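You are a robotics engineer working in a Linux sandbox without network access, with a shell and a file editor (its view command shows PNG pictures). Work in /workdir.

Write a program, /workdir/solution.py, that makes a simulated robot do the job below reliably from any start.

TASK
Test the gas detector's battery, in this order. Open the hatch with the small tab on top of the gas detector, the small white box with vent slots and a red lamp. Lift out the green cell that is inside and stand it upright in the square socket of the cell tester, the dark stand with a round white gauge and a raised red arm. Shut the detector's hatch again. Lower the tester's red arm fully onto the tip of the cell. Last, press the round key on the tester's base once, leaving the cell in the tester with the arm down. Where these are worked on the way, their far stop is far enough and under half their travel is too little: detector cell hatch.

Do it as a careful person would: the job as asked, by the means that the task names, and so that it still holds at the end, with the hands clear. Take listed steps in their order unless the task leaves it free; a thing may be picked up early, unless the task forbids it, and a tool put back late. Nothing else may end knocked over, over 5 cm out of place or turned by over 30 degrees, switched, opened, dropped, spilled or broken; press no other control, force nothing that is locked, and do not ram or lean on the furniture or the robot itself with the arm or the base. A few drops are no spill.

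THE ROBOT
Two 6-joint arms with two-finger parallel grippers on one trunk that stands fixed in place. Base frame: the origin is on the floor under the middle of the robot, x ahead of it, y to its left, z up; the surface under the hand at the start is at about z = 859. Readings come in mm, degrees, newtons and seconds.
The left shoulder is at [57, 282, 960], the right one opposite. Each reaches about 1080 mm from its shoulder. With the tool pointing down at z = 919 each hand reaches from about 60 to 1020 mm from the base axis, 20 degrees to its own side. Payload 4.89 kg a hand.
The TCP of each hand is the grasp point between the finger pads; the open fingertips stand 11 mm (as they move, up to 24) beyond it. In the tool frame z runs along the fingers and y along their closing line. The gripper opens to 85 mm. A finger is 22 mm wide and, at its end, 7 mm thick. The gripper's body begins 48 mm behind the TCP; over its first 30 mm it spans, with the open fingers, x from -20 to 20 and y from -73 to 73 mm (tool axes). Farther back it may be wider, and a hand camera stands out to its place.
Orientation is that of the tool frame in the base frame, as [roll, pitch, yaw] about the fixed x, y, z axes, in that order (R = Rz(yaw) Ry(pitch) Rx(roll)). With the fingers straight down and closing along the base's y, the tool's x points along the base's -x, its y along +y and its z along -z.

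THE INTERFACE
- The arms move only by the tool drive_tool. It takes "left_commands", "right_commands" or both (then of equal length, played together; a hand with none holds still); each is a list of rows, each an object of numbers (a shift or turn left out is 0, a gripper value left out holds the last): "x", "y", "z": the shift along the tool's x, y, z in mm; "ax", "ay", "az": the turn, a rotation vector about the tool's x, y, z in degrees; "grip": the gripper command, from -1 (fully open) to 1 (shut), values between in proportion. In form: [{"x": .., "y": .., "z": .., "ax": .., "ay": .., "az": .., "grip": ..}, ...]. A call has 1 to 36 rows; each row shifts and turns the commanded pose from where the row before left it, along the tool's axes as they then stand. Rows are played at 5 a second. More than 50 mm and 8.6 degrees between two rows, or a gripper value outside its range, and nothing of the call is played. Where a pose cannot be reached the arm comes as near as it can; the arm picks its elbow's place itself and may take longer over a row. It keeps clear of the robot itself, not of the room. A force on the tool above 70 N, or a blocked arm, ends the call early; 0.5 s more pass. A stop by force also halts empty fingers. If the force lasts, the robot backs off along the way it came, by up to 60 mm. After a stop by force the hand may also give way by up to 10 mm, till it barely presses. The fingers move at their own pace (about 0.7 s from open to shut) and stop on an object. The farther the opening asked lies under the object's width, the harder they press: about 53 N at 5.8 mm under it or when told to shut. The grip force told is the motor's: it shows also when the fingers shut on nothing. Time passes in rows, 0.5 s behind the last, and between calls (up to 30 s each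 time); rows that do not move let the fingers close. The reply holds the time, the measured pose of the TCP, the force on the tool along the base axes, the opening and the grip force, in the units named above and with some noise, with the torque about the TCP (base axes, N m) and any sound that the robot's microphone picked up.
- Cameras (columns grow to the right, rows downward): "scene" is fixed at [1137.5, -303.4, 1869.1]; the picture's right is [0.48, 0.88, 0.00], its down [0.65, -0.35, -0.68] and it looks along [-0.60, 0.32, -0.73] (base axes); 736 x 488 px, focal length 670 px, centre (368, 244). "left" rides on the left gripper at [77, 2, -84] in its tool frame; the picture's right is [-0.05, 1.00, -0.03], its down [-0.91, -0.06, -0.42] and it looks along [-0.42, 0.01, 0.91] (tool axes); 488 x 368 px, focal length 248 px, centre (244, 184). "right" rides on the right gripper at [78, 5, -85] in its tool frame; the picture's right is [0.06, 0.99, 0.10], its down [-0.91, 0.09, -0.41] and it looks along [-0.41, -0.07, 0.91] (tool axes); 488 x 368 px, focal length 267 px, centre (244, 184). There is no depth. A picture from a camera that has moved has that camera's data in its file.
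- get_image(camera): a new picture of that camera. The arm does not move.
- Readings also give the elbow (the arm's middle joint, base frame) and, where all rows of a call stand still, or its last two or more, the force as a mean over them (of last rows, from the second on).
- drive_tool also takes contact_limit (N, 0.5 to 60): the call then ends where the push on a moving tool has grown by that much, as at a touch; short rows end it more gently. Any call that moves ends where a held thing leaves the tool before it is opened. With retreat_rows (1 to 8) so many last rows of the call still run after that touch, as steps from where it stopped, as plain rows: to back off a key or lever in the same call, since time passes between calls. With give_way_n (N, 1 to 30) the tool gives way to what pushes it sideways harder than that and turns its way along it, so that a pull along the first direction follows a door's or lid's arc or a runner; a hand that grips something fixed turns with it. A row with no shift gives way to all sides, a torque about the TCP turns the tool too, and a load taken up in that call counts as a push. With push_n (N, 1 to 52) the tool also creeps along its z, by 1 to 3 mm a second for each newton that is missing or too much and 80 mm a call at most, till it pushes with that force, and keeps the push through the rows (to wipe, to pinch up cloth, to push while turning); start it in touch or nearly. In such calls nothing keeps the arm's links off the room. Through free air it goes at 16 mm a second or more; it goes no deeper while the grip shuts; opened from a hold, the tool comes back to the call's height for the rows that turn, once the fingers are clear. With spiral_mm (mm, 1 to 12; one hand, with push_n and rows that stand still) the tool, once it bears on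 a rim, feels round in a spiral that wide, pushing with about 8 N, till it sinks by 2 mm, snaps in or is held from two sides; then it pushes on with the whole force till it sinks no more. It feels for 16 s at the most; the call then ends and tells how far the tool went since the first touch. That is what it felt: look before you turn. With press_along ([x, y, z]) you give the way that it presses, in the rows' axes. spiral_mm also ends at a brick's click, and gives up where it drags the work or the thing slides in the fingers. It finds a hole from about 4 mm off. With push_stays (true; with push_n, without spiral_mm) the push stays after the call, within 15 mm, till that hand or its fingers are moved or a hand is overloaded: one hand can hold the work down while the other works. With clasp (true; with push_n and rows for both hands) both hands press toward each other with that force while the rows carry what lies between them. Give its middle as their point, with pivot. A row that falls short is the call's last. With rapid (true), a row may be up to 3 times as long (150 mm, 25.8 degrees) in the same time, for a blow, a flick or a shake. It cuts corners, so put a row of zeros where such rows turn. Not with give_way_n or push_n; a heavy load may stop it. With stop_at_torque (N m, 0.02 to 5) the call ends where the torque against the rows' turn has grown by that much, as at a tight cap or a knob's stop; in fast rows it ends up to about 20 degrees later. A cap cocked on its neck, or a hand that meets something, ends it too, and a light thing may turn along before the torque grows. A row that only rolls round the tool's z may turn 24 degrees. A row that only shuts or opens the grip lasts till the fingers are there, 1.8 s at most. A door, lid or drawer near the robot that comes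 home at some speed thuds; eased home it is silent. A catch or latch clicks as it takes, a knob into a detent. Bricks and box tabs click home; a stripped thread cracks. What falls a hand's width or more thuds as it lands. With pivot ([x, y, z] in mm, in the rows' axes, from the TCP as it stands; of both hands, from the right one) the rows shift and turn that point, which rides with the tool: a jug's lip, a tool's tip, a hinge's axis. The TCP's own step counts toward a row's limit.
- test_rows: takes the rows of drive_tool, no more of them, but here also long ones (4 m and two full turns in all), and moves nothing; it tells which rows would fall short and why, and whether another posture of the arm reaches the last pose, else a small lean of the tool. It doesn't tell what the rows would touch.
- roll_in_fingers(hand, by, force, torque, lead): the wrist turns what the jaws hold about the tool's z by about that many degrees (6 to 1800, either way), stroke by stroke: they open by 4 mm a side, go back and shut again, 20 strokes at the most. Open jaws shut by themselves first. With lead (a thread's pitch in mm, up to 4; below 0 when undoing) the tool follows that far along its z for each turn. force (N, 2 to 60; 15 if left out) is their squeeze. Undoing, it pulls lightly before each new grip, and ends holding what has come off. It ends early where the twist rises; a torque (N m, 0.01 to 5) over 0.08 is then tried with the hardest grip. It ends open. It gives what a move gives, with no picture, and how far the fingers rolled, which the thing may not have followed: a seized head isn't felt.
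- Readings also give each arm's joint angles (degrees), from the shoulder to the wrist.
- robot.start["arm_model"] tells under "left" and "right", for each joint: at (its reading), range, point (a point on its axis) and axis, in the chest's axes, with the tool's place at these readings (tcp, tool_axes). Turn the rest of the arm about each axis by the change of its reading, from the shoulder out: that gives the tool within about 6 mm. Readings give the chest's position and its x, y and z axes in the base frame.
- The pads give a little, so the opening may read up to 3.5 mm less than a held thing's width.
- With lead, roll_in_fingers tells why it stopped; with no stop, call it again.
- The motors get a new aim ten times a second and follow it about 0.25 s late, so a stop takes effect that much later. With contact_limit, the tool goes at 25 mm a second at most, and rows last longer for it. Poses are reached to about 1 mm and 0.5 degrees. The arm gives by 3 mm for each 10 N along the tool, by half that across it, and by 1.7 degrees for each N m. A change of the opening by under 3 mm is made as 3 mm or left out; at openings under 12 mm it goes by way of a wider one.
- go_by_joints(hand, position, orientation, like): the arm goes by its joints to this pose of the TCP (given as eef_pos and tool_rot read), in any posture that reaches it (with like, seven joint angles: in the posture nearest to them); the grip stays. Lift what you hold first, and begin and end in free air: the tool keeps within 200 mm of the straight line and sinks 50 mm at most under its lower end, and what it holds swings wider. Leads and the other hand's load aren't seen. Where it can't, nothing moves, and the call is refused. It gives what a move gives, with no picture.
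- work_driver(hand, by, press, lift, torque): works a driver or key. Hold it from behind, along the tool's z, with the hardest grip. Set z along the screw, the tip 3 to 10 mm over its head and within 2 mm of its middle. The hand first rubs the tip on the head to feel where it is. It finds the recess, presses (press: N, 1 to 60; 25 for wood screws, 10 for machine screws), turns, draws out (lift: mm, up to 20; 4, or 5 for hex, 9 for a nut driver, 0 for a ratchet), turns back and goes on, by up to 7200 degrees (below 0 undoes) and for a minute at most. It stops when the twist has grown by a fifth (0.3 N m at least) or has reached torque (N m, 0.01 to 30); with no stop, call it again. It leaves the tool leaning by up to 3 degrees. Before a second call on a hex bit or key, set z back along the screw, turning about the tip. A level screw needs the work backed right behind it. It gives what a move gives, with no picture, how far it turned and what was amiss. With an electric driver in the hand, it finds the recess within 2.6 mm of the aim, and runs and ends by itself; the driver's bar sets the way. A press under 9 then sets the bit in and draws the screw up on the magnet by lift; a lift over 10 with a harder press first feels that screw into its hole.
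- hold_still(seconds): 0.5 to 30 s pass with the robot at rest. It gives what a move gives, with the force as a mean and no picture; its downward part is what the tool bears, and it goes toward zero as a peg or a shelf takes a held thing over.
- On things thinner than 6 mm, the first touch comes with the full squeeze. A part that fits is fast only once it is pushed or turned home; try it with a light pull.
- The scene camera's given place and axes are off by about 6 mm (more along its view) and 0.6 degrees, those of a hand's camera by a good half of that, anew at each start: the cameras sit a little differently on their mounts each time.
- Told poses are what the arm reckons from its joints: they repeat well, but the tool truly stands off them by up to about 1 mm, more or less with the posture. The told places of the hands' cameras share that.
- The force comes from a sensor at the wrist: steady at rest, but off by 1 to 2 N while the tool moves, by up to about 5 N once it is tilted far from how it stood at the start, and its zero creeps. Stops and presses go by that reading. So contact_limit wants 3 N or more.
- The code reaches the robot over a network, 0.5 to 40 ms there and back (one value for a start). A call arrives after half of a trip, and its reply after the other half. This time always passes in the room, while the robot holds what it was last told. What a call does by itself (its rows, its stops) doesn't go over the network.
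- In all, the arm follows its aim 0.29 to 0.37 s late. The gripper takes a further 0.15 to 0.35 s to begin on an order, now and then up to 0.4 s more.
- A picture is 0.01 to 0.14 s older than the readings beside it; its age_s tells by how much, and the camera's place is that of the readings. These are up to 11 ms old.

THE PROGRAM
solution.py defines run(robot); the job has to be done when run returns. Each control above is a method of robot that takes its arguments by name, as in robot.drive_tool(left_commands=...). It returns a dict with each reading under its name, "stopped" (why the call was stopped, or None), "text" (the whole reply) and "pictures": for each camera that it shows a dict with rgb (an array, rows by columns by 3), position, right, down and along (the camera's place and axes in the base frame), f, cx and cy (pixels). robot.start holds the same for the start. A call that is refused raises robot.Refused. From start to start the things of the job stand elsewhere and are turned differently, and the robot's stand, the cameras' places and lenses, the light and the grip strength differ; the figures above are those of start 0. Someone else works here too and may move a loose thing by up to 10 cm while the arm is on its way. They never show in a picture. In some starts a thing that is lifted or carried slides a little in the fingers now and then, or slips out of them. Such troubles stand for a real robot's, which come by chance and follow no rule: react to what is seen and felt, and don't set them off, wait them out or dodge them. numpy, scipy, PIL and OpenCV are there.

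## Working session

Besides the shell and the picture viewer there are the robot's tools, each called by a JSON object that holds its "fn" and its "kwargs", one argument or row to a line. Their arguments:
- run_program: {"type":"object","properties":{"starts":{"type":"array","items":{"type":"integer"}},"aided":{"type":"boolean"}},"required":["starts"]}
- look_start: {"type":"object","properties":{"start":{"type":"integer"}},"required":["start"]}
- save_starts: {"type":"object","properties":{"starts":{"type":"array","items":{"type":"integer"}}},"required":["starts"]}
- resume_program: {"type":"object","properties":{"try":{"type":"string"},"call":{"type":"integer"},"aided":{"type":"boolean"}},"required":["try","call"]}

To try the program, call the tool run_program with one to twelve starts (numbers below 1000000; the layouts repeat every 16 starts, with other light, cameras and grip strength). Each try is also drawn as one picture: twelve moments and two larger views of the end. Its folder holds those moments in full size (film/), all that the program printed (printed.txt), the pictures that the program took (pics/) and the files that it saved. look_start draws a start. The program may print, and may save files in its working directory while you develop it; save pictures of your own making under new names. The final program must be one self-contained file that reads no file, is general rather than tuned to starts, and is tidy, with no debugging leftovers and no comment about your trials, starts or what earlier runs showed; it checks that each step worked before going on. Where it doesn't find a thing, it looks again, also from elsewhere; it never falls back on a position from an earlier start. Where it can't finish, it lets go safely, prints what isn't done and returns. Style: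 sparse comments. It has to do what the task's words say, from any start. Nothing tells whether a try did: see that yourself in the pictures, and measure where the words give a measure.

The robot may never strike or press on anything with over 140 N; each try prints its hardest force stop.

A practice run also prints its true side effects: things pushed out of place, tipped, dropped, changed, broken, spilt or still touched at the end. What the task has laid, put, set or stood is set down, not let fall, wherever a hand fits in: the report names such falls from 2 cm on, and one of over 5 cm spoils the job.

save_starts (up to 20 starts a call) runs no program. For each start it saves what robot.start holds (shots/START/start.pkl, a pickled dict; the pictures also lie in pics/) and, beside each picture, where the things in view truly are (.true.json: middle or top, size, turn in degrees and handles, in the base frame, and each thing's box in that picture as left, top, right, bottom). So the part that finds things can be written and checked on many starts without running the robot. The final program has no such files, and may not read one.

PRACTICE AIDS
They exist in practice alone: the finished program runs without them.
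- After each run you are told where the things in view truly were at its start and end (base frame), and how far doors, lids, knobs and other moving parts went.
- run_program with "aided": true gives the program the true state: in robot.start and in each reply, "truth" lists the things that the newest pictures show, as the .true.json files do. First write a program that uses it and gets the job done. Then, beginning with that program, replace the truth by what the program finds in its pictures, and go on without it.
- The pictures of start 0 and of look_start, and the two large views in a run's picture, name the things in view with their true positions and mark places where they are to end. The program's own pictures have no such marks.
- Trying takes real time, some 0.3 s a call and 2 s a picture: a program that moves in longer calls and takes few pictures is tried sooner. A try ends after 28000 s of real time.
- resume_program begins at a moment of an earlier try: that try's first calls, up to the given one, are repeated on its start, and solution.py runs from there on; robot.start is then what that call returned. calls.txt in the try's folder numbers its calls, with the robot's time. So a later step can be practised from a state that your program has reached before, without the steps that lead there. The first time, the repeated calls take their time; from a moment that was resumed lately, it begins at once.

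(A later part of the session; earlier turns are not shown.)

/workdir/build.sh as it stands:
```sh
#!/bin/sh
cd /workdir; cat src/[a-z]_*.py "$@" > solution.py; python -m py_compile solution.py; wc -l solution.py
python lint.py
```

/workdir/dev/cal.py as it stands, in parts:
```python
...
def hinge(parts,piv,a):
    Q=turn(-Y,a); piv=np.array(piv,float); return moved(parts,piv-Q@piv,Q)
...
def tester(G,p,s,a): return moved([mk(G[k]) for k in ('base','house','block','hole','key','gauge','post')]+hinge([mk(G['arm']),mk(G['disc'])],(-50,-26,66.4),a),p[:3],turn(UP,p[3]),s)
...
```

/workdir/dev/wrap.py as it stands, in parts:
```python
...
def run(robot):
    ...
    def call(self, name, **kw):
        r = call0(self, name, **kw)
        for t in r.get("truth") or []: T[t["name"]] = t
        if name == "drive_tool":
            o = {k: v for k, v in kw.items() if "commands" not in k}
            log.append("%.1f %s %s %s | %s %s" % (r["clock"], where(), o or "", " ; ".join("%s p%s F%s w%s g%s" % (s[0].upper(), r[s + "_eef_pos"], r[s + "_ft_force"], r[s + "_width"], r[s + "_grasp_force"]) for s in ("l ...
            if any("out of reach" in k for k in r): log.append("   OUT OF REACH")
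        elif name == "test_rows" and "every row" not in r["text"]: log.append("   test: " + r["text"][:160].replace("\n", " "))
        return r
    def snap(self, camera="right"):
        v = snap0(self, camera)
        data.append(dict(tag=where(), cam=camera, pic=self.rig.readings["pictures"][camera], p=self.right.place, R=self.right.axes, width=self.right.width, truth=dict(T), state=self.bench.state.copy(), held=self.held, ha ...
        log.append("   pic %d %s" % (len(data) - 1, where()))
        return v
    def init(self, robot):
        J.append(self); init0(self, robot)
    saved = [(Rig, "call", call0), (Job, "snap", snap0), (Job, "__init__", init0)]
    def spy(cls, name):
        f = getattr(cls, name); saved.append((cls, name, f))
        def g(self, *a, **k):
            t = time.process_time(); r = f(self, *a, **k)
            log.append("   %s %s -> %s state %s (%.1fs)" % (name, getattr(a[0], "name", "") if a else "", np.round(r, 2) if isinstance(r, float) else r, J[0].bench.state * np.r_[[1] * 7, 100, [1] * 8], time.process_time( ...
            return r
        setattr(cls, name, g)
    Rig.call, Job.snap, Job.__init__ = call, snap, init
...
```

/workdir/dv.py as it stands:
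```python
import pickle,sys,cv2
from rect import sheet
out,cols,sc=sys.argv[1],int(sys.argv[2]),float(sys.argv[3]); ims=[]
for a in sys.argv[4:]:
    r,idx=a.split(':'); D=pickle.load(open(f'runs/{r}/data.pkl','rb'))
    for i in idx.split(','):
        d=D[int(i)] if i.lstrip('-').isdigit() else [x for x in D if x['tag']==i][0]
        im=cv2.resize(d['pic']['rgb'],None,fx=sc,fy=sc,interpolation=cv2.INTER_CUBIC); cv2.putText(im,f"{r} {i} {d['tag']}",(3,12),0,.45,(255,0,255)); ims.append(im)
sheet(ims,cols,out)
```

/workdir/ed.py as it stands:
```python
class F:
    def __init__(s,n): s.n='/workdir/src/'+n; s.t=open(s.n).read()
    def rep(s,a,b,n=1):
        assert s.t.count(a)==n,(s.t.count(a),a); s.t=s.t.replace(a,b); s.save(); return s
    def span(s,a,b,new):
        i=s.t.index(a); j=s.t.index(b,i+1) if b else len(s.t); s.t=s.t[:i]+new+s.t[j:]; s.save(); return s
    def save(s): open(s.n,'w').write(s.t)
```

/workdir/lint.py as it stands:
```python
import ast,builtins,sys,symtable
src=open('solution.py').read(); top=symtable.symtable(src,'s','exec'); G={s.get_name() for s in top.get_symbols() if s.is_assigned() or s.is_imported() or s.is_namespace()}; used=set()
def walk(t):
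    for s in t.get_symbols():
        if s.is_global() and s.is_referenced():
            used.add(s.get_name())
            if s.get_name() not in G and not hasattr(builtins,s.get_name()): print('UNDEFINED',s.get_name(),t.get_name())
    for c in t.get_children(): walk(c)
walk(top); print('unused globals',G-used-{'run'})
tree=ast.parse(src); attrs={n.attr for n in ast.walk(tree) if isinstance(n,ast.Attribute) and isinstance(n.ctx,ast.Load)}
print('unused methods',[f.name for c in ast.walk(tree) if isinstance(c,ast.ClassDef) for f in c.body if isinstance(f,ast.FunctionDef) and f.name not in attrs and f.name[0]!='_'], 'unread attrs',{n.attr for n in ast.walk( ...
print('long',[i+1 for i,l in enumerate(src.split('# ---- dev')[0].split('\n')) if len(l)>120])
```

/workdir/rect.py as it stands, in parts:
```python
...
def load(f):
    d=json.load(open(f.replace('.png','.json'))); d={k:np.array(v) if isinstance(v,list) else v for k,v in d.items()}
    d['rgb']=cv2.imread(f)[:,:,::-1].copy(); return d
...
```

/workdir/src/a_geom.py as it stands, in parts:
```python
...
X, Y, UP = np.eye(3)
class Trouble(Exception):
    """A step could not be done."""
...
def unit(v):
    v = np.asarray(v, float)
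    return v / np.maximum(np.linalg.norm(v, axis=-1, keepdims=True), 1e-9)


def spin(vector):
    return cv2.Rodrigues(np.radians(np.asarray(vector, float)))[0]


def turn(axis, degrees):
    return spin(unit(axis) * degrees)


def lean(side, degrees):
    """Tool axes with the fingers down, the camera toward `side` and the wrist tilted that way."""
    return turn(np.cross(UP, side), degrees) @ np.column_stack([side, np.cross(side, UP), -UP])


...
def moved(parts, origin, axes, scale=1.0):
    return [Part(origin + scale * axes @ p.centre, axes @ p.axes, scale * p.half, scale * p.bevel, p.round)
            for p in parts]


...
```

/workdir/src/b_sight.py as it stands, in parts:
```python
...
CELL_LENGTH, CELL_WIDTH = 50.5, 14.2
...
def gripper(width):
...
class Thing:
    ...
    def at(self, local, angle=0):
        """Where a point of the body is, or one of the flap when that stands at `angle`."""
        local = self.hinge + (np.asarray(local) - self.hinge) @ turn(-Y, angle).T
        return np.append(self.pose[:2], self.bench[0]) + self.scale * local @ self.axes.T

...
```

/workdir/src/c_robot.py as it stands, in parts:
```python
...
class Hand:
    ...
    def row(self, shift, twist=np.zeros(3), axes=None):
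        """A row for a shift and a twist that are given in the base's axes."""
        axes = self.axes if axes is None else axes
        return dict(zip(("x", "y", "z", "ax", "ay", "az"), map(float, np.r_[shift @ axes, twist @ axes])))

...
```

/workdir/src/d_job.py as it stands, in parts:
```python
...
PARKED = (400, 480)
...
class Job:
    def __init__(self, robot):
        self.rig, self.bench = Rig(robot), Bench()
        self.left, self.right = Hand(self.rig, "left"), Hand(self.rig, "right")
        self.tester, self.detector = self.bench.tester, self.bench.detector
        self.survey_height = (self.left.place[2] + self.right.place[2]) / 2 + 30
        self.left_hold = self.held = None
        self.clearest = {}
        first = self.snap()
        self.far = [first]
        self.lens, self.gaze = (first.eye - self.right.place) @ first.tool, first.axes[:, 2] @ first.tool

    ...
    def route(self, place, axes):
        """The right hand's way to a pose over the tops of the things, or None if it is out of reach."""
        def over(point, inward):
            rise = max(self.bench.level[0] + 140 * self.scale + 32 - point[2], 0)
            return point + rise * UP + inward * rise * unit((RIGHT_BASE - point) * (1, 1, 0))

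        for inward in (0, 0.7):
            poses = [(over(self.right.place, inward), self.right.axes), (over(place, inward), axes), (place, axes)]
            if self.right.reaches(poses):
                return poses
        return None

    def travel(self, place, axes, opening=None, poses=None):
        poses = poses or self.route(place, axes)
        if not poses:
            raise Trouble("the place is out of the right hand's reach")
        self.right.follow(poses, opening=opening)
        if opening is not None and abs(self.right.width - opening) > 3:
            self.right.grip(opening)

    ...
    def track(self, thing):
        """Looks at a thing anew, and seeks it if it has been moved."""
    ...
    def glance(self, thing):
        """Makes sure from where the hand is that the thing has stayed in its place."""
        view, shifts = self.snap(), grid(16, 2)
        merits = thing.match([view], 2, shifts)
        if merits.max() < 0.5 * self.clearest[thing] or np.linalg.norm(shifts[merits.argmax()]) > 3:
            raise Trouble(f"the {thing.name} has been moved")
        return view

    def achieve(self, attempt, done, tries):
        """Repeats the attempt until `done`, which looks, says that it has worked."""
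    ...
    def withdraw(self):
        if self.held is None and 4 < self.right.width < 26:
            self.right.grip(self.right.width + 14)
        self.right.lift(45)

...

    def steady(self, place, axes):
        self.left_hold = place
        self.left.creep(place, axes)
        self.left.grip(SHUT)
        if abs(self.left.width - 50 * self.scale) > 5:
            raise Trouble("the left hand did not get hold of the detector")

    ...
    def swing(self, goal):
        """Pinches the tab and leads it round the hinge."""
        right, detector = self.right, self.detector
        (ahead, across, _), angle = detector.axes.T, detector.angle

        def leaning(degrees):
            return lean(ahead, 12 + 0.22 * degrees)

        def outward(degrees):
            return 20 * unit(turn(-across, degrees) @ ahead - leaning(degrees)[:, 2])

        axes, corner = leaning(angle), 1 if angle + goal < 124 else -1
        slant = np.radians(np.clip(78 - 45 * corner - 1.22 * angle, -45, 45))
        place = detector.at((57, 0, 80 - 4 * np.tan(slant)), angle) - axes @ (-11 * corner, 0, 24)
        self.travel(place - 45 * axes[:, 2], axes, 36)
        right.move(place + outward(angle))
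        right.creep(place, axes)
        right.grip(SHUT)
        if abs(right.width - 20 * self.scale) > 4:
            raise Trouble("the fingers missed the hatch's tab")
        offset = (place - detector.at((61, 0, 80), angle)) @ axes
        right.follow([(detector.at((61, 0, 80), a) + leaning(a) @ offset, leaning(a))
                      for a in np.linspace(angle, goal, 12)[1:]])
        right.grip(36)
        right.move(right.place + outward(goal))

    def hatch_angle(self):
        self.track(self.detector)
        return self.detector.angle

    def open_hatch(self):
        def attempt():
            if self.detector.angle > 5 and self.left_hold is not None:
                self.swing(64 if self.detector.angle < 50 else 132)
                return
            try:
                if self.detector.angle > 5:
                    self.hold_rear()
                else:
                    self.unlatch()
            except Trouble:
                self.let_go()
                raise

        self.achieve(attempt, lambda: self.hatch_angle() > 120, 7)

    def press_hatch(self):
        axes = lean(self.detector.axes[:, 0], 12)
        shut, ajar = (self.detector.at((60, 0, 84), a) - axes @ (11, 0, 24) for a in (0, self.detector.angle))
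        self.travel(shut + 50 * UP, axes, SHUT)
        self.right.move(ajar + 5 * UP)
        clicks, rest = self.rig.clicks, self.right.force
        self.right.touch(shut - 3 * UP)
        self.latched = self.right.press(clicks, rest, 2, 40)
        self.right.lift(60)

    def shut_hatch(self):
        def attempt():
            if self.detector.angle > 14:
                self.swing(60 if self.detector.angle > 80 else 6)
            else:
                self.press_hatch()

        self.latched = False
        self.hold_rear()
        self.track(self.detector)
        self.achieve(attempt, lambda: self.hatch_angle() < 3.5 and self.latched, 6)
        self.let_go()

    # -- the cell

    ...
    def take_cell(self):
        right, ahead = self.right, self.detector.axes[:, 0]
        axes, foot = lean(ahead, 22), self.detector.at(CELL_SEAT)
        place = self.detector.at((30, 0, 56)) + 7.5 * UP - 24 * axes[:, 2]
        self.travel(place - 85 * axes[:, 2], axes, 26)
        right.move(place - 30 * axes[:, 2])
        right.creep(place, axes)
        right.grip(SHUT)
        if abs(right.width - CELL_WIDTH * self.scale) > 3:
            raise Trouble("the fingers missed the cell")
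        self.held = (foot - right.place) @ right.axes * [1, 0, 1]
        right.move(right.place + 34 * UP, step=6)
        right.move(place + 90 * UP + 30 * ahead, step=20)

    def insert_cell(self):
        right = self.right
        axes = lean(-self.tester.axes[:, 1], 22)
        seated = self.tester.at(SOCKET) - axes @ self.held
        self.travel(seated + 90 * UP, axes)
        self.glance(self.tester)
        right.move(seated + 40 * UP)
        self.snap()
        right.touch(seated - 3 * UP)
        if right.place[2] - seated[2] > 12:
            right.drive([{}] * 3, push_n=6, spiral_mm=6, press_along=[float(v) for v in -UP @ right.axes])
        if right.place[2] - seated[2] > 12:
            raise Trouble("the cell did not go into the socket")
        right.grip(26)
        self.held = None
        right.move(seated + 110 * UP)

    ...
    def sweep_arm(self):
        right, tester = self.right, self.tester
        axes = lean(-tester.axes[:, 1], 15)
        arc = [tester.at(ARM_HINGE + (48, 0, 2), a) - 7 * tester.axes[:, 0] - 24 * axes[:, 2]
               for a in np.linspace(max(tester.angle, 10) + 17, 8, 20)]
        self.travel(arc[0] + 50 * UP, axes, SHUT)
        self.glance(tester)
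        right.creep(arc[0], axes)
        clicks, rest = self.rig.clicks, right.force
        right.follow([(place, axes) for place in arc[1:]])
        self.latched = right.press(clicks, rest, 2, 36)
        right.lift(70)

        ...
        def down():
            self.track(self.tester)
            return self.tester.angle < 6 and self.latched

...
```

```bash
cd /workdir && cat > lg <<'E'
#!/bin/sh
cut -c1-260 /workdir/runs/$1/log.txt | sed 's/state.*(/(/; s/stopped in row.*as was asked.*/TOUCH/; s/\/attempt//; s/.contact_limit.: /cl/; s/\([0-9]\), /\1 /g'
E
chmod +x lg; ./lg 023_start135 | grep -v "test:" | grep -A14 "insert_cell {" | tail -8;  ./lg 023_start135 | grep "shut_hatch/swing\|withd" | head -22; ./lg 023_start135 | grep "open_hatch/swing" | tail -5; ./lg 023_start143 | grep "_cell"; ./lg 023_start140 | grep "insert_cell"; python - <<'E'
import pickle
for r in (131,134,130,132):
    D=pickle.load(open(f'runs/023_start{r}/data.pkl','rb'))
    print([(d['truth']['detector cell hatch']['now'],round(d['state'][15],1)) for d in D[11:20]])
E
python dv.py pics/a.png 4 1.0 023_start140:18,19,20,21
```

```text
   follow cell tester -> 0.59 (1.0s)
   area  -> 16.88 (0.0s)
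   area  -> 72.98 (0.0s)
147.8 shut_hatch/track/look/travel  R p[743.6 96.3 1155.4] F[-0.6 -0.1 0.8] w85.2 g0.0 |  
   pic 22 shut_hatch/track/look
149.9 shut_hatch/track/look/travel  R p[763.1 75.5 1153.5] F[-0.1 0.6 0.4] w85.2 g0.1 |  
   pic 23 shut_hatch/track/look
   follow gas detector -> 0.53 (0.8s)
115.7 open_hatch/withdraw  R p[783.7 142.4 1124.0] F[-0.8 0.9 0.5] w34.4 g0.1 |  
117.0 open_hatch/withdraw  R p[784.4 147.4 1165.7] F[-0.8 1.0 -0.4] w34.4 g0.1 |  
152.6 shut_hatch/swing/travel  R p[780.1 115.0 1161.3] F[-0.3 0.6 0.1] w36.0 g0.2 |  
153.4 shut_hatch/swing  R p[782.7 140.8 1145.9] F[-0.3 1.2 -0.2] w36.0 g0.0 |  
154.8 shut_hatch/swing {cl5} R p[783.0 143.9 1125.8] F[0.0 0.6 0.3] w36.0 g0.1 |  
156.7 shut_hatch/swing  R p[783.4 143.7 1125.6] F[0.3 0.7 0.1] w20.8 g95.9 |  
159.5 shut_hatch/swing  R p[777.7 97.1 1128.7] F[-0.2 9.0 5.0] w20.8 g95.5 |  
161.8 shut_hatch/swing  R p[778.2 98.3 1128.2] F[0.0 0.8 0.1] w36.4 g0.1 |  
162.7 shut_hatch/swing  R p[776.8 85.3 1142.6] F[0.0 1.0 -0.2] w36.4 g0.3 |  
169.4 shut_hatch/swing/travel  R p[774.2 66.5 1160.7] F[-0.2 0.9 0.0] w36.0 g0.1 |  
170.3 shut_hatch/swing  R p[775.5 79.3 1138.3] F[-0.4 0.7 0.5] w36.4 g0.0 |  
171.7 shut_hatch/swing {cl5} R p[775.9 86.9 1119.8] F[-0.6 0.9 0.2] w36.4 g0.0 |  
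173.3 shut_hatch/swing  R p[776.0 86.9 1119.7] F[1.0 0.8 0.3] w20.8 g95.7 |  
176.2 shut_hatch/swing  R p[773.6 63.3 1086.9] F[-0.4 2.2 12.4] w20.8 g95.6 |  
178.0 shut_hatch/withdraw  R p[773.5 63.4 1086.0] F[-0.3 0.4 0.4] w34.4 g0.1 |  
179.2 shut_hatch/withdraw  R p[773.7 63.8 1123.4] F[-0.1 0.8 0.1] w34.4 g0.2 |  
185.7 shut_hatch/withdraw  R p[762.5 75.8 1198.3] F[-0.1 0.2 0.6] w85.2 g0.0 |  
192.2 shut_hatch/withdraw  R p[762.3 75.2 1198.5] F[-0.2 0.3 0.4] w85.2 g0.1 |  
198.6 shut_hatch/withdraw  R p[762.3 75.9 1197.7] F[0.0 0.2 0.2] w85.2 g0.2 |  
204.8 shut_hatch/withdraw  R p[762.5 76.0 1197.4] F[0.0 0.0 0.0] w85.2 g0.2 |  
211.0 withdraw  R p[763.6 75.4 1198.5] F[0.1 0.2 -0.6] w85.2 g0.2 |  
106.0 open_hatch/swing/travel  R p[774.9 75.3 1163.3] F[-0.5 0.5 0.1] w36.0 g0.4 |  
106.8 open_hatch/swing  R p[775.2 84.2 1140.3] F[-0.3 1.1 0.0] w36.0 g1.0 |  
108.3 open_hatch/swing {cl5} R p[777.8 93.7 1121.2] F[-0.1 0.6 0.1] w36.0 g0.1 |  
110.2 open_hatch/swing  R p[777.8 93.7 1121.2] F[-1.0 0.6 0.0] w20.8 g95.6 |  
113.0 open_hatch/swing  R p[784.0 144.9 1124.4] F[-1.1 -9.4 5.8] w20.8 g95.7 |  
127.4 move_cell/take_cell/travel  R p[425.3 92.7 1034.5] F[-0.3 -1.0 1.1] w26.5 g0.1 |  
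128.5 move_cell/take_cell  R p[430.6 111.6 983.6] F[-0.8 -0.6 1.2] w26.5 g0.0 |  
130.4 move_cell/take_cell {cl5} R p[434.1 122.9 955.7] F[-0.9 -1.0 1.4] w26.5 g0.0 |  
132.1 move_cell/take_cell  R p[434.2 122.9 955.7] F[-0.4 -1.0 1.0] w13.3 g49.9 |  
133.9 move_cell/take_cell  R p[433.9 122.7 989.0] F[-0.4 -0.8 0.0] w13.3 g49.7 |  
135.4 move_cell/take_cell  R p[426.1 93.7 1046.0] F[-0.5 -0.5 0.2] w13.3 g50.1 |  
137.9 move_cell/insert_cell/travel  R p[463.9 -32.0 1030.4] F[-0.5 0.4 0.5] w12.7 g49.9 |  
   pic 18 move_cell/insert_cell/glance
139.1 move_cell/insert_cell  R p[462.9 -31.4 980.6] F[-0.8 0.1 0.3] w12.7 g49.7 |  
   pic 19 move_cell/insert_cell
140.8 move_cell/insert_cell {cl4} R p[462.7 -31.4 962.7] F[-0.5 0.3 2.0] w12.7 g50.2 |  TOUCH
146.5 move_cell/insert_cell {'push_n': 6 'spiral_mm': 6 'press_along': [0.3713678355502348 -0.0016205126509898221 0.928484412716488]} R p[464.0 -32.3 940.1] F[-0.5 0.0 1.0] w12.7 g49.9 |  stopped in row 3 (right hand): it sank and bears again, or is he
148.0 move_cell/insert_cell  R p[464.0 -32.3 940.1] F[-0.6 0.2 0.4] w26.0 g0.1 |  
149.3 move_cell/insert_cell  R p[462.9 -32.0 1050.5] F[-0.6 0.3 0.1] w26.0 g0.1 |  
151.4 move_cell/track/look/travel  R p[473.8 -67.5 1042.8] F[0.0 0.4 0.3] w85.3 g0.1 |  
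   pic 20 move_cell/track/look
153.5 move_cell/track/look/travel  R p[437.1 -51.3 1035.4] F[-0.1 0.0 0.7] w85.3 g0.2 |  
   pic 21 move_cell/track/look
134.0 move_cell/insert_cell/travel  R p[417.5 -70.4 1033.8] F[-0.2 -0.3 -0.2] w13.7 g44.9 |  
   pic 18 move_cell/insert_cell/glance
135.2 move_cell/insert_cell  R p[415.8 -70.9 984.5] F[0.0 -0.5 0.1] w13.7 g44.8 |  
   pic 19 move_cell/insert_cell
137.9 move_cell/insert_cell {cl4} R p[417.1 -70.4 944.0] F[-0.2 -0.2 0.7] w13.7 g44.6 |  TOUCH
139.4 move_cell/insert_cell  R p[417.1 -70.4 944.0] F[-0.4 -0.3 0.4] w25.9 g0.0 |  
140.7 move_cell/insert_cell  R p[416.2 -70.5 1054.7] F[-0.1 -0.6 -0.2] w25.9 g0.1 |  
[(-0.0, np.float64(-0.0)), (4.4, np.float64(-0.0)), (4.4, np.float64(-0.0)), (4.4, np.float64(3.8)), (18.1, np.float64(3.8)), (18.1, np.float64(3.8)), (65.3, np.float64(17.4)), (65.3, np.float64(17.4)), (130.0, np.float64(65.6))]
[(-0.0, np.float64(-0.1)), (4.5, np.float64(-0.1)), (4.5, np.float64(-0.1)), (4.5, np.float64(4.1)), (17.6, np.float64(4.1)), (17.6, np.float64(4.1)), (65.1, np.float64(17.2)), (65.1, np.float64(17.2)), (130.0, np.float64(65.4))]
[(-0.0, np.float64(0.2)), (12.7, np.float64(0.2)), (12.6, np.float64(0.2)), (64.0, np.float64(12.3)), (63.9, np.float64(12.3)), (130.0, np.float64(63.9)), (130.0, np.float64(63.9)), (130.0, np.float64(129.6)), (130.0, np.float64(129.6))]
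[(-0.0, np.float64(-0.1)), (12.9, np.float64(-0.1)), (12.8, np.float64(-0.1)), (63.9, np.float64(12.6)), (63.9, np.float64(12.6)), (130.0, np.float64(63.9)), (130.0, np.float64(63.9)), (130.0, np.float64(129.8)), (130.0, np.float64(129.8))]
```

View /workdir/pics/a.png

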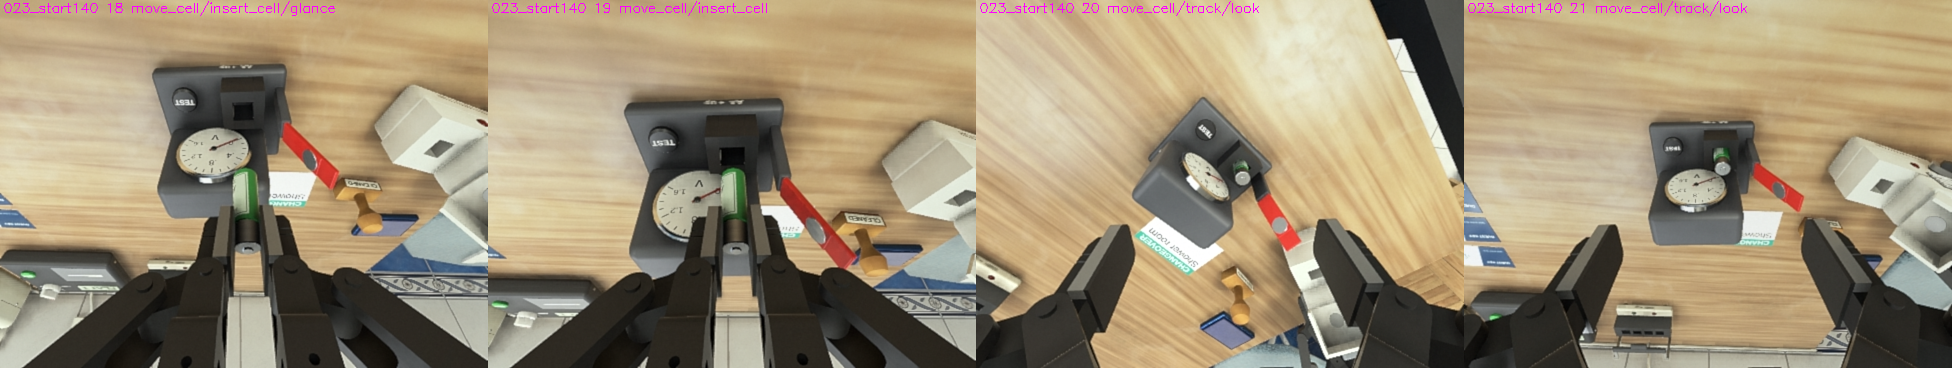

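```bash
cd /workdir && cat > src/c_robot.py <<'E'


# ---------------------------------------------------------------- the robot

OPEN, SHUT = 85, 0
ROW_KEYS = ("x", "y", "z", "ax", "ay", "az")


class Rig:
    """The robot with its two hands, its latest readings and the number of clicks heard."""

    def __init__(self, robot):
        self.robot, self.readings, self.clicks = robot, dict(robot.start), 0
        self.left, self.right = Hand(self, "left"), Hand(self, "right")

    def call(self, name, **arguments):
        try:
            reply = getattr(self.robot, name)(**arguments)
        except self.robot.Refused as refusal:
            raise Trouble(f"the robot refused a call ({refusal})")
        self.readings.update(reply)
        self.clicks += "click" in str(reply.get("heard"))
        return reply

    def drive(self, rows, **options):
        """Plays each hand's rows; tells why they ended early, if they did."""
        reply = self.call("drive_tool", **{f"{hand.side}_commands": rows[hand] for hand in rows}, **options)
        short = next((key for key in reply if "out of reach" in key), None)
        for hand in (self.left, self.right):
            if reply["stopped"] or hand in rows and (short or "push_n" in options):
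                hand.aim = hand.place, hand.axes
                continue
            for row in rows.get(hand, ()):
                (place, axes), step = hand.aim, [row.get(key, 0) for key in ROW_KEYS]
                hand.aim = place + axes @ step[:3], axes @ spin(step[3:])
        return reply["stopped"] or short


class Hand:
    """One arm. `aim` is its commanded pose, from which rows are reckoned; `place` and `axes` are measured."""

    def __init__(self, rig, side):
        self.rig, self.side = rig, side
        self.aim = self.place, self.axes

    def read(self, name):
        return np.array(self.rig.readings[f"{self.side}_{name}"], float)

    @property
    def place(self):
        return self.read("eef_pos")

    @property
    def axes(self):
        return Rotation.from_euler("xyz", self.read("tool_rot"), degrees=True).as_matrix()

    @property
    def force(self):
        return self.read("ft_force")

    @property
    def width(self):
        return float(self.read("width"))

    def holds(self, width):
        return abs(self.width - width) < 4 and self.read("grasp_force") > 5

    def parts(self):
        return moved(gripper(self.width), self.place, self.axes)

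    def row(self, shift, twist=np.zeros(3), axes=None):
        """A row for a shift and a twist that are given in the base's axes."""
        axes = self.aim[1] if axes is None else axes
        return dict(zip(ROW_KEYS, map(float, np.r_[shift @ axes, twist @ axes])))

    def rows(self, poses, step=45, swing=8):
        (place, axes), rows = self.aim, []
        for goal, goal_axes in poses:
            twist = np.degrees(Rotation.from_matrix(goal_axes @ axes.T).as_rotvec())
            count = int(max(np.linalg.norm(goal - place) / step, np.linalg.norm(twist) / swing) + 0.999)
            rows += [self.row((goal - place) / count, twist / count, spin(twist * i / count) @ axes)
                     for i in range(count)]
            place, axes = goal, goal_axes
        return rows or [{}]

    def reaches(self, poses):
        rows = self.rows(poses, 400, 90)
        return "every row" in self.rig.call("test_rows", **{f"{self.side}_commands": rows})["text"]

    def drive(self, rows, opening=None, **options):
        if opening is not None:
            rows = [dict(row, grip=float(np.clip(1 - 2 * opening / OPEN, -1, 1))) for row in rows]
        for i in range(0, len(rows), 36):
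            stopped = self.rig.drive({self: rows[i:i + 36]}, **options)
            if stopped:
                return stopped
        return None

    def follow(self, poses, step=45, opening=None, slack=7, **options):
        stopped = self.drive(self.rows(poses, step), opening, **options)
        if np.linalg.norm(self.place - poses[-1][0]) > slack:
            self.aim = self.place, self.axes
            raise Trouble(f"the {self.side} hand fell short of its goal ({stopped or 'held back'})")

    def move(self, place, axes=None, **options):
        self.follow([(place, self.aim[1] if axes is None else axes)], **options)

    def creep(self, place):
        """The last stretch to a place close to things: slow, and given up at a touch."""
        self.move(place, slack=3, contact_limit=5)

    def touch(self, place):
        """Goes toward the place until something is felt."""
        self.move(place, slack=np.inf, contact_limit=4)

    def grip(self, opening):
        self.drive([{}, {}], opening)

    def lift(self, height):
        self.move(self.place + height * UP, step=25, slack=np.inf)

    def press(self, clicks, rest, step, depth):
        """Presses down until a further click has come and the thing bears; tells whether it came."""
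        for _ in range(int(depth / step)):
            push = (self.force - rest)[2]
            if push > (6 if self.rig.clicks > clicks else 60) or self.drive([self.row(-step * UP)]):
                break
        return self.rig.clicks > clicks
E
python - <<'E'
from ed import F
f=F('d_job.py')
f.rep('Hand(self.rig, "left"), Hand(self.rig, "right")','self.rig.left, self.rig.right')
f.rep("(over(self.right.place, inward), self.right.axes)","(over(start, inward), start_axes)").rep("        for inward in (0, 0.7):","        start, start_axes = self.right.aim\n        for inward in (0, 0.7):")
f.span("    def steady(","    def hatch_angle",'''    def steady(self, place):
        self.left_hold = place
        self.left.creep(place)
        self.left.grip(SHUT)
        if not self.left.holds(50 * self.scale):
            raise Trouble("the left hand did not get hold of the detector")

    def hold_rear(self):
        if self.left_hold is None:
            axes, place = lean(-self.detector.axes[:, 0], 45), self.detector.at((-42, 0, 45))
            self.left.follow([(place - 110 * axes[:, 2] + 30 * UP, axes), (place - 65 * axes[:, 2], axes)], opening=74)
            self.steady(place)

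    def let_go(self, park=True):
        """The left hand sets the detector down, opens and goes clear."""
        left = self.left
        if self.left_hold is not None:
            if left.place[2] > self.left_hold[2] + 2 and left.width < 60:
                left.touch(np.append(left.aim[0][:2], self.left_hold[2]))
            left.grip(OPEN)
            self.left_hold = None
            left.move(left.place - 75 * left.axes[:, 2], slack=np.inf)
        if park:
            height = max(self.bench.level[0] + 200, left.place[2])
            left.follow([(np.append(spot, height), left.axes) for spot in (left.place[:2], PARKED)], slack=np.inf)

    def slide_detector(self, shift):
        self.hold_rear()
        self.left.move(self.left.aim[0] + shift, step=8)
        self.drawn += shift

    def way_into_reach(self):
        """How far the detector has to be drawn toward the robot for the right hand to work its tab."""
        detector = self.detector
        way = unit(np.cross(UP, self.tester.at((0, 0, 0)) - detector.at((0, 0, 0))))
        way *= -np.sign(way[0])
        for shift in np.outer((0, 40, 70, 100), way):
            if self.right.reaches([(detector.at((70, 0, 175)) + shift, lean(detector.axes[:, 0], 12))]):
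                break
        return shift

    def unlatch(self):
        """Pulls the tab out of its catch while the left hand straddles the detector and holds it down."""
        left, right, detector = self.left, self.right, self.detector
        ahead, across, _ = detector.axes.T
        axes = lean(ahead, 13)
        tab = detector.at((55, 0, 78), detector.angle) + 1.5 * ahead - 8 * UP - axes @ (-11, 0, 24)
        straddle = detector.at((12, 0, 91)) - 20 * ahead - 36 * UP
        self.travel(tab + 70 * UP + 45 * ahead, axes, OPEN)
        left.move(straddle + 110 * UP, lean(-ahead, 5))
        self.glance(detector)
        left.move(straddle + 60 * UP, opening=70)
        self.steady(straddle)
        right.move(tab + 25 * UP + 10 * ahead, opening=36)
        right.creep(tab)
        self.pull_tab(across)
        right.grip(36)
        right.follow([(right.place + 14 * (ahead + UP), axes), (tab + 70 * UP + 45 * ahead, axes)])
        self.let_go(park=False)

    def pull_tab(self, across):
        left, right = self.left, self.right
        left_rest, rest, left_start, start = left.force, right.force, left.place, right.place
        right.grip(SHUT)
        twist = 0
        for _ in range(24):
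            pull, push = (rest - right.force)[2], (left.force - left_rest)[2]
            free = (right.place - start)[2] > 13 + 0.3 * max(pull, 0)
            if free or right.width < 14 or (left_start - left.place)[2] > 6:
                break
            # The left hand answers the pull and its moment, so that the detector stays flat on the bench.
            sink = np.clip((min(61, 1.15 * pull + 4) - push) / 2.8, -12, 3)
            nod = 0.085 * (pull + 3) - twist
            stopped = self.rig.drive({left: [left.row(-sink * UP, nod * across)], right: [right.row(2 * UP)]})
            twist = 0 if stopped else twist + nod
        self.rig.drive({hand: hand.rows([(hand.place, hand.axes)])[:1] for hand in (left, right)})

    def swing(self, goal):
        """Pinches the tab lightly and leads it round the hinge."""
        right, detector = self.right, self.detector
        (ahead, across, _), angle = detector.axes.T, detector.angle

        def leaning(degrees):
            return lean(ahead, 12 + 0.22 * degrees)

        def outward(degrees):
            return 20 * unit(turn(-across, degrees) @ ahead - leaning(degrees)[:, 2])

        axes, corner = leaning(angle), 1 if angle + goal < 124 else -1
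        slant = np.radians(np.clip(78 - 45 * corner - 1.22 * angle, -45, 45))
        place = detector.at((57, 0, 80 - 4 * np.tan(slant)), angle) - axes @ (-11 * corner, 0, 24)
        self.travel(place - 45 * axes[:, 2], axes, 36)
        right.move(place + outward(angle))
        right.creep(place)
        right.grip(20 * self.scale - 3)
        if not right.holds(20 * self.scale):
            raise Trouble("the fingers missed the hatch's tab")
        offset = (place - detector.at((61, 0, 80), angle)) @ axes
        right.follow([(detector.at((61, 0, 80), a) + leaning(a) @ offset, leaning(a))
                      for a in np.linspace(angle, goal, 12)[1:]])
        right.grip(36)
        right.move(right.place + outward(goal))

''')
f.span("    def open_hatch(","    def press_hatch",'''    def take_hold(self):
        """Leaves the detector within reach, its hatch out of the catch and its rear in the left hand."""
        try:
            if self.left_hold is not None:
                self.let_go()
            shift = np.zeros(3) if self.drawn.any() else self.way_into_reach()
            if shift.any():
                self.slide_detector(shift)
                self.let_go()
                self.track(self.detector)
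            if self.detector.angle < 5:
                self.unlatch()
            self.hold_rear()
        except Trouble:
            self.withdraw()
            self.let_go()
            raise

    def open_hatch(self):
        def attempt():
            if self.left_hold is None or self.detector.angle < 5:
                self.take_hold()
            else:
                self.swing(64 if self.detector.angle < 50 else 131)

        self.achieve(attempt, lambda: self.hatch_angle() > 120, 7)

''')
f.rep("        self.clearest = {}\n","        self.clearest, self.drawn = {}, np.zeros(3)\n")
f.rep("self.latched, 6)\n        self.let_go()","self.latched, 6)\n        if self.drawn.any():\n            self.slide_detector(-self.drawn)\n        self.let_go()")
f.rep("right.creep(place, axes)","right.creep(place)").rep("right.creep(arc[0], axes)","right.creep(arc[0])")
f.rep("if abs(right.width - CELL_WIDTH * self.scale) > 3:","if not right.holds(CELL_WIDTH * self.scale):")
f.rep("        right.grip(26)\n","        right.grip(CELL_WIDTH * self.scale + 5)\n")
s=open('dev/wrap.py').read()
s=s.replace('''    saved = [''','''    drive0 = Rig.drive
    def drive(self, rows, **kw):
        r = drive0(self, rows, **kw)
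        log[-1] += " E" + " ".join("%s%.1f" % (h.place - h.aim[0], np.degrees(Rotation.from_matrix(h.axes @ h.aim[1].T).magnitude())) for h in rows)
        return r
    Rig.drive = drive
    saved = [(Rig, "drive", drive0), ''').replace('r["stopped"] or ""))','"TOUCH" if "as was asked" in str(r["stopped"]) else (r["stopped"] or "")[:130]))')
open('dev/wrap.py','w').write(s)
E
./build.sh dev/wrap.py
```

```text
1038 solution.py
unused globals {'sys', 'CELL_LENGTH', 'gap'}
unused methods [] unread attrs {'results', 'merits'}
long []
```

{"fn": "run_program", "kwargs": {
  "starts": [135,143,15],
  "aided": true
}}

```text
start 135: the program ran to its end; ended at 276 s after 252 calls; force stops 0; side effects: none; picture: runs/024_start135/film.png
truly, at the start (base frame, mm): detector cell hatch middle [779.0, 101.0, 1051.0], turned to -0.0 degrees (shut 0.0, open 130.0); tester bay top [756.0, -61.0, 988.0], turned -100.0 degrees; tester contact arm middle [764.0, -17.0, 1065.0], turned to 120.0 degrees (shut 0.0, open 120.0); cell test key middle [747.0, -113.0, 992.0], slid to -0.0 (shut 0.0, open 3.0); cell tester middle [779.0, -85.0, 1023.0], turned -100.0 degrees; detector test key middle [786.0, 164.0, 1065.0], slid to -0.0 (shut 0.0, open 3.0)
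truly, at the end (base frame, mm): detector cell hatch middle [777.0, 94.0, 1051.0], turned to -0.0 degrees (shut 0.0, open 130.0); rechargeable cell middle [756.0, -61.0, 1014.0], turned -10.0 degrees; tester bay top [756.0, -61.0, 988.0], turned -100.0 degrees; tester contact arm middle [757.0, -55.0, 1043.0], turned to -0.0 degrees (shut 0.0, open 120.0); cell test key middle [747.0, -113.0, 992.0], slid to -0.0 (shut 0.0, open 3.0); cell tester middle [779.0, -85.0, 1023.0], turned -100.0 degrees; changeover card middle [904.0, -35.0, 974.0], turned -91.0 degrees; cleaned stamp middle [890.0, 75.0, 1009.0], turned -99.0 degrees; detector test key middle [784.0, 157.0, 1065.0], slid to -0.0 (shut 0.0, open 3.0); gas detector middle [782.0, 134.0, 1017.0], turned -96.0 degrees; shampoo drawer middle [802.0, -13.0, 802.0], slid to 0.0 (shut 0.0, open 399.0); ink pad middle [994.0, 157.0, 979.0], turned -92.0 degrees
truly, parts that move: detector cell hatch turns from 0 (shut) to 130 (open) degrees: -0 at the start, -0 to 130 on the way, -0 at the end; tester contact arm turns from 0 (shut) to 120 (open) degrees: 120 at the start, -0 to 120 on the way, -0 at the end; cell test key slides from 0 (shut) to 3 (open) mm: -0 at the start, -0 to 3.1 on the way, -0 at the end; detector test key slides from 0 (shut) to 3 (open) mm: -0 at the start, -0 to -0 on the way, -0 at the end; shampoo drawer slides from 0 (shut) to 399 (open) mm: 0 at the start, 0 to 0 on the way, 0 at the end; shower gel drawer slides from 0 (shut) to 399 (open) mm: 0 at the start, 0 to 0 on the way, 0 at the end
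The cell has been tested.

start 143: the program ran to its end; ended at 252 s after 188 calls; force stops 0; side effects: none; picture: runs/024_start143/film.png
truly, at the start (base frame, mm): detector cell hatch middle [436.0, 124.0, 944.0], turned to -0.0 degrees (shut 0.0, open 130.0); tester bay top [474.0, -30.0, 887.0], turned -79.0 degrees; tester contact arm middle [466.0, 7.0, 958.0], turned to 111.8 degrees (shut 0.0, open 120.0); cell test key middle [483.0, -76.0, 891.0], slid to -0.0 (shut 0.0, open 3.0); cell tester middle [500.0, -43.0, 919.0], turned -79.0 degrees; detector test key middle [451.0, 179.0, 956.0], slid to -0.0 (shut 0.0, open 3.0); gas detector middle [446.0, 159.0, 913.0], turned -105.0 degrees; changeover card middle [586.0, 24.0, 874.0], turned -84.0 degrees; ink pad middle [642.0, 205.0, 879.0], turned -85.0 degrees; cleaned stamp middle [562.0, 121.0, 906.0], turned -92.0 degrees; door key card middle [579.0, -347.0, 875.0], turned -89.0 degrees; door key card middle [640.0, -346.0, 875.0], turned -85.0 degrees; door key card middle [701.0, -344.0, 875.0], turned -87.0 degrees
truly, at the end (base frame, mm): detector cell hatch middle [434.0, 123.0, 944.0], turned to -0.0 degrees (shut 0.0, open 130.0); rechargeable cell middle [474.0, -29.0, 911.0], turned 11.0 degrees; tester bay top [474.0, -30.0, 887.0], turned -79.0 degrees; tester contact arm middle [473.0, -25.0, 937.0], turned to -0.0 degrees (shut 0.0, open 120.0); cell test key middle [483.0, -76.0, 891.0], slid to -0.0 (shut 0.0, open 3.0); cell tester middle [501.0, -43.0, 919.0], turned -79.0 degrees; changeover card middle [586.0, 24.0, 874.0], turned -84.0 degrees; cleaned stamp middle [562.0, 121.0, 906.0], turned -92.0 degrees; detector test key middle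 [449.0, 178.0, 956.0], slid to -0.0 (shut 0.0, open 3.0); gas detector middle [444.0, 158.0, 913.0], turned -105.0 degrees; shampoo drawer middle [496.0, 32.0, 720.0], slid to 0.0 (shut 0.0, open 346.0); ink pad middle [642.0, 205.0, 879.0], turned -85.0 degrees; charger contact bar middle [850.0, -103.0, 940.0], turned to -0.0 degrees (shut 0.0, open 110.0); cell charger middle [853.0, -103.0, 893.0], turned -86.0 degrees
truly, parts that move: detector cell hatch turns from 0 (shut) to 130 (open) degrees: -0 at the start, -0 to 130 on the way, -0 at the end; tester contact arm turns from 0 (shut) to 120 (open) degrees: 111.8 at the start, -0 to 117.4 on the way, -0 at the end; cell test key slides from 0 (shut) to 3 (open) mm: -0 at the start, -0 to 2.8 on the way, -0 at the end; detector test key slides from 0 (shut) to 3 (open) mm: -0 at the start, -0 to -0 on the way, -0 at the end; shampoo drawer slides from 0 (shut) to 346 (open) mm: 0 at the start, 0 to 0 on the way, 0 at the end; charger contact bar turns from 0 (shut) to 110 (open) degrees: -0 at the start, -0 to -0 on the way, -0 at the end; soaps drawer slides from 0 (shut) to 346 (open) mm: 0 at the start, 0 to 0 on the way, 0 at the end
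The cell has been tested.

start 15: the program ran to its end; ended at 364 s after 295 calls; force stops 0; side effects: none; picture: runs/024_start15/film.png
truly, at the start (base frame, mm): detector cell hatch middle [436.0, 124.0, 944.0], turned to -0.0 degrees (shut 0.0, open 130.0); tester bay top [474.0, -30.0, 887.0], turned -79.0 degrees; tester contact arm middle [466.0, 7.0, 958.0], turned to 111.8 degrees (shut 0.0, open 120.0); cell test key middle [483.0, -76.0, 891.0], slid to -0.0 (shut 0.0, open 3.0); detector test key middle [451.0, 179.0, 956.0], slid to -0.0 (shut 0.0, open 3.0); cell tester middle [500.0, -43.0, 919.0], turned -79.0 degrees; door key card middle [579.0, -347.0, 875.0], turned -89.0 degrees; gas detector middle [446.0, 159.0, 913.0], turned -105.0 degrees; door key card middle [640.0, -346.0, 875.0], turned -85.0 degrees; ink pad middle [642.0, 205.0, 879.0], turned -85.0 degrees; cleaned stamp middle [562.0, 121.0, 906.0], turned -92.0 degrees; door key card middle [701.0, -344.0, 875.0], turned -87.0 degrees; changeover card middle [586.0, 24.0, 874.0], turned -84.0 degrees; wrapped lavender soap middle [585.0, -444.0, 882.0], turned -87.0 degrees; wrapped lavender soap middle [642.0, -442.0, 882.0], turned -85.0 degrees; guest shower gel bottle middle [587.0, -502.0, 915.0], turned -88.0 degrees
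truly, at the end (base frame, mm): detector cell hatch middle [433.0, 112.0, 944.0], turned to -0.0 degrees (shut 0.0, open 130.0); rechargeable cell middle [474.0, -30.0, 911.0], turned 11.0 degrees; tester bay top [473.0, -30.0, 887.0], turned -79.0 degrees; tester contact arm middle [472.0, -25.0, 937.0], turned to -0.0 degrees (shut 0.0, open 120.0); cell test key middle [482.0, -76.0, 891.0], slid to -0.0 (shut 0.0, open 3.0); cell tester middle [500.0, -43.0, 919.0], turned -79.0 degrees; changeover card middle [586.0, 24.0, 874.0], turned -84.0 degrees; cleaned stamp middle [562.0, 121.0, 906.0], turned -92.0 degrees; detector test key middle [448.0, 167.0, 956.0], slid to -0.0 (shut 0.0, open 3.0); gas detector middle [443.0, 147.0, 913.0], turned -105.0 degrees; door key card middle [579.0, -347.0, 875.0], turned -89.0 degrees; shampoo drawer middle [496.0, 32.0, 720.0], slid to 0.0 (shut 0.0, open 346.0); door key card middle [640.0, -346.0, 875.0], turned -85.0 degrees; ink pad middle [642.0, 205.0, 879.0], turned -85.0 degrees; door key card middle [701.0, -344.0, 875.0], turned -87.0 degrees; charger contact bar middle [850.0, -103.0, 940.0], turned to -0.0 degrees (shut 0.0, open 110.0)
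truly, parts that move: detector cell hatch turns from 0 (shut) to 130 (open) degrees: -0 at the start, -0 to 130 on the way, -0 at the end; tester contact arm turns from 0 (shut) to 120 (open) degrees: 111.8 at the start, -0 to 118.4 on the way, -0 at the end; cell test key slides from 0 (shut) to 3 (open) mm: -0 at the start, -0 to 2.8 on the way, -0 at the end; detector test key slides from 0 (shut) to 3 (open) mm: -0 at the start, -0 to -0 on the way, -0 at the end; charger contact bar turns from 0 (shut) to 110 (open) degrees: -0 at the start, -0 to -0 on the way, -0 at the end; card write key slides from 0 (shut) to 3 (open) mm: -0 at the start, -0 to -0 on the way, -0 at the end; soaps drawer slides from 0 (shut) to 346 (open) mm: 0 at the start, 0 to 0 on the way, 0 at the end; shampoo drawer slides from 0 (shut) to 346 (open) mm: 0 at the start, 0 to 0 on the way, 0 at the end
The cell has been tested.
```

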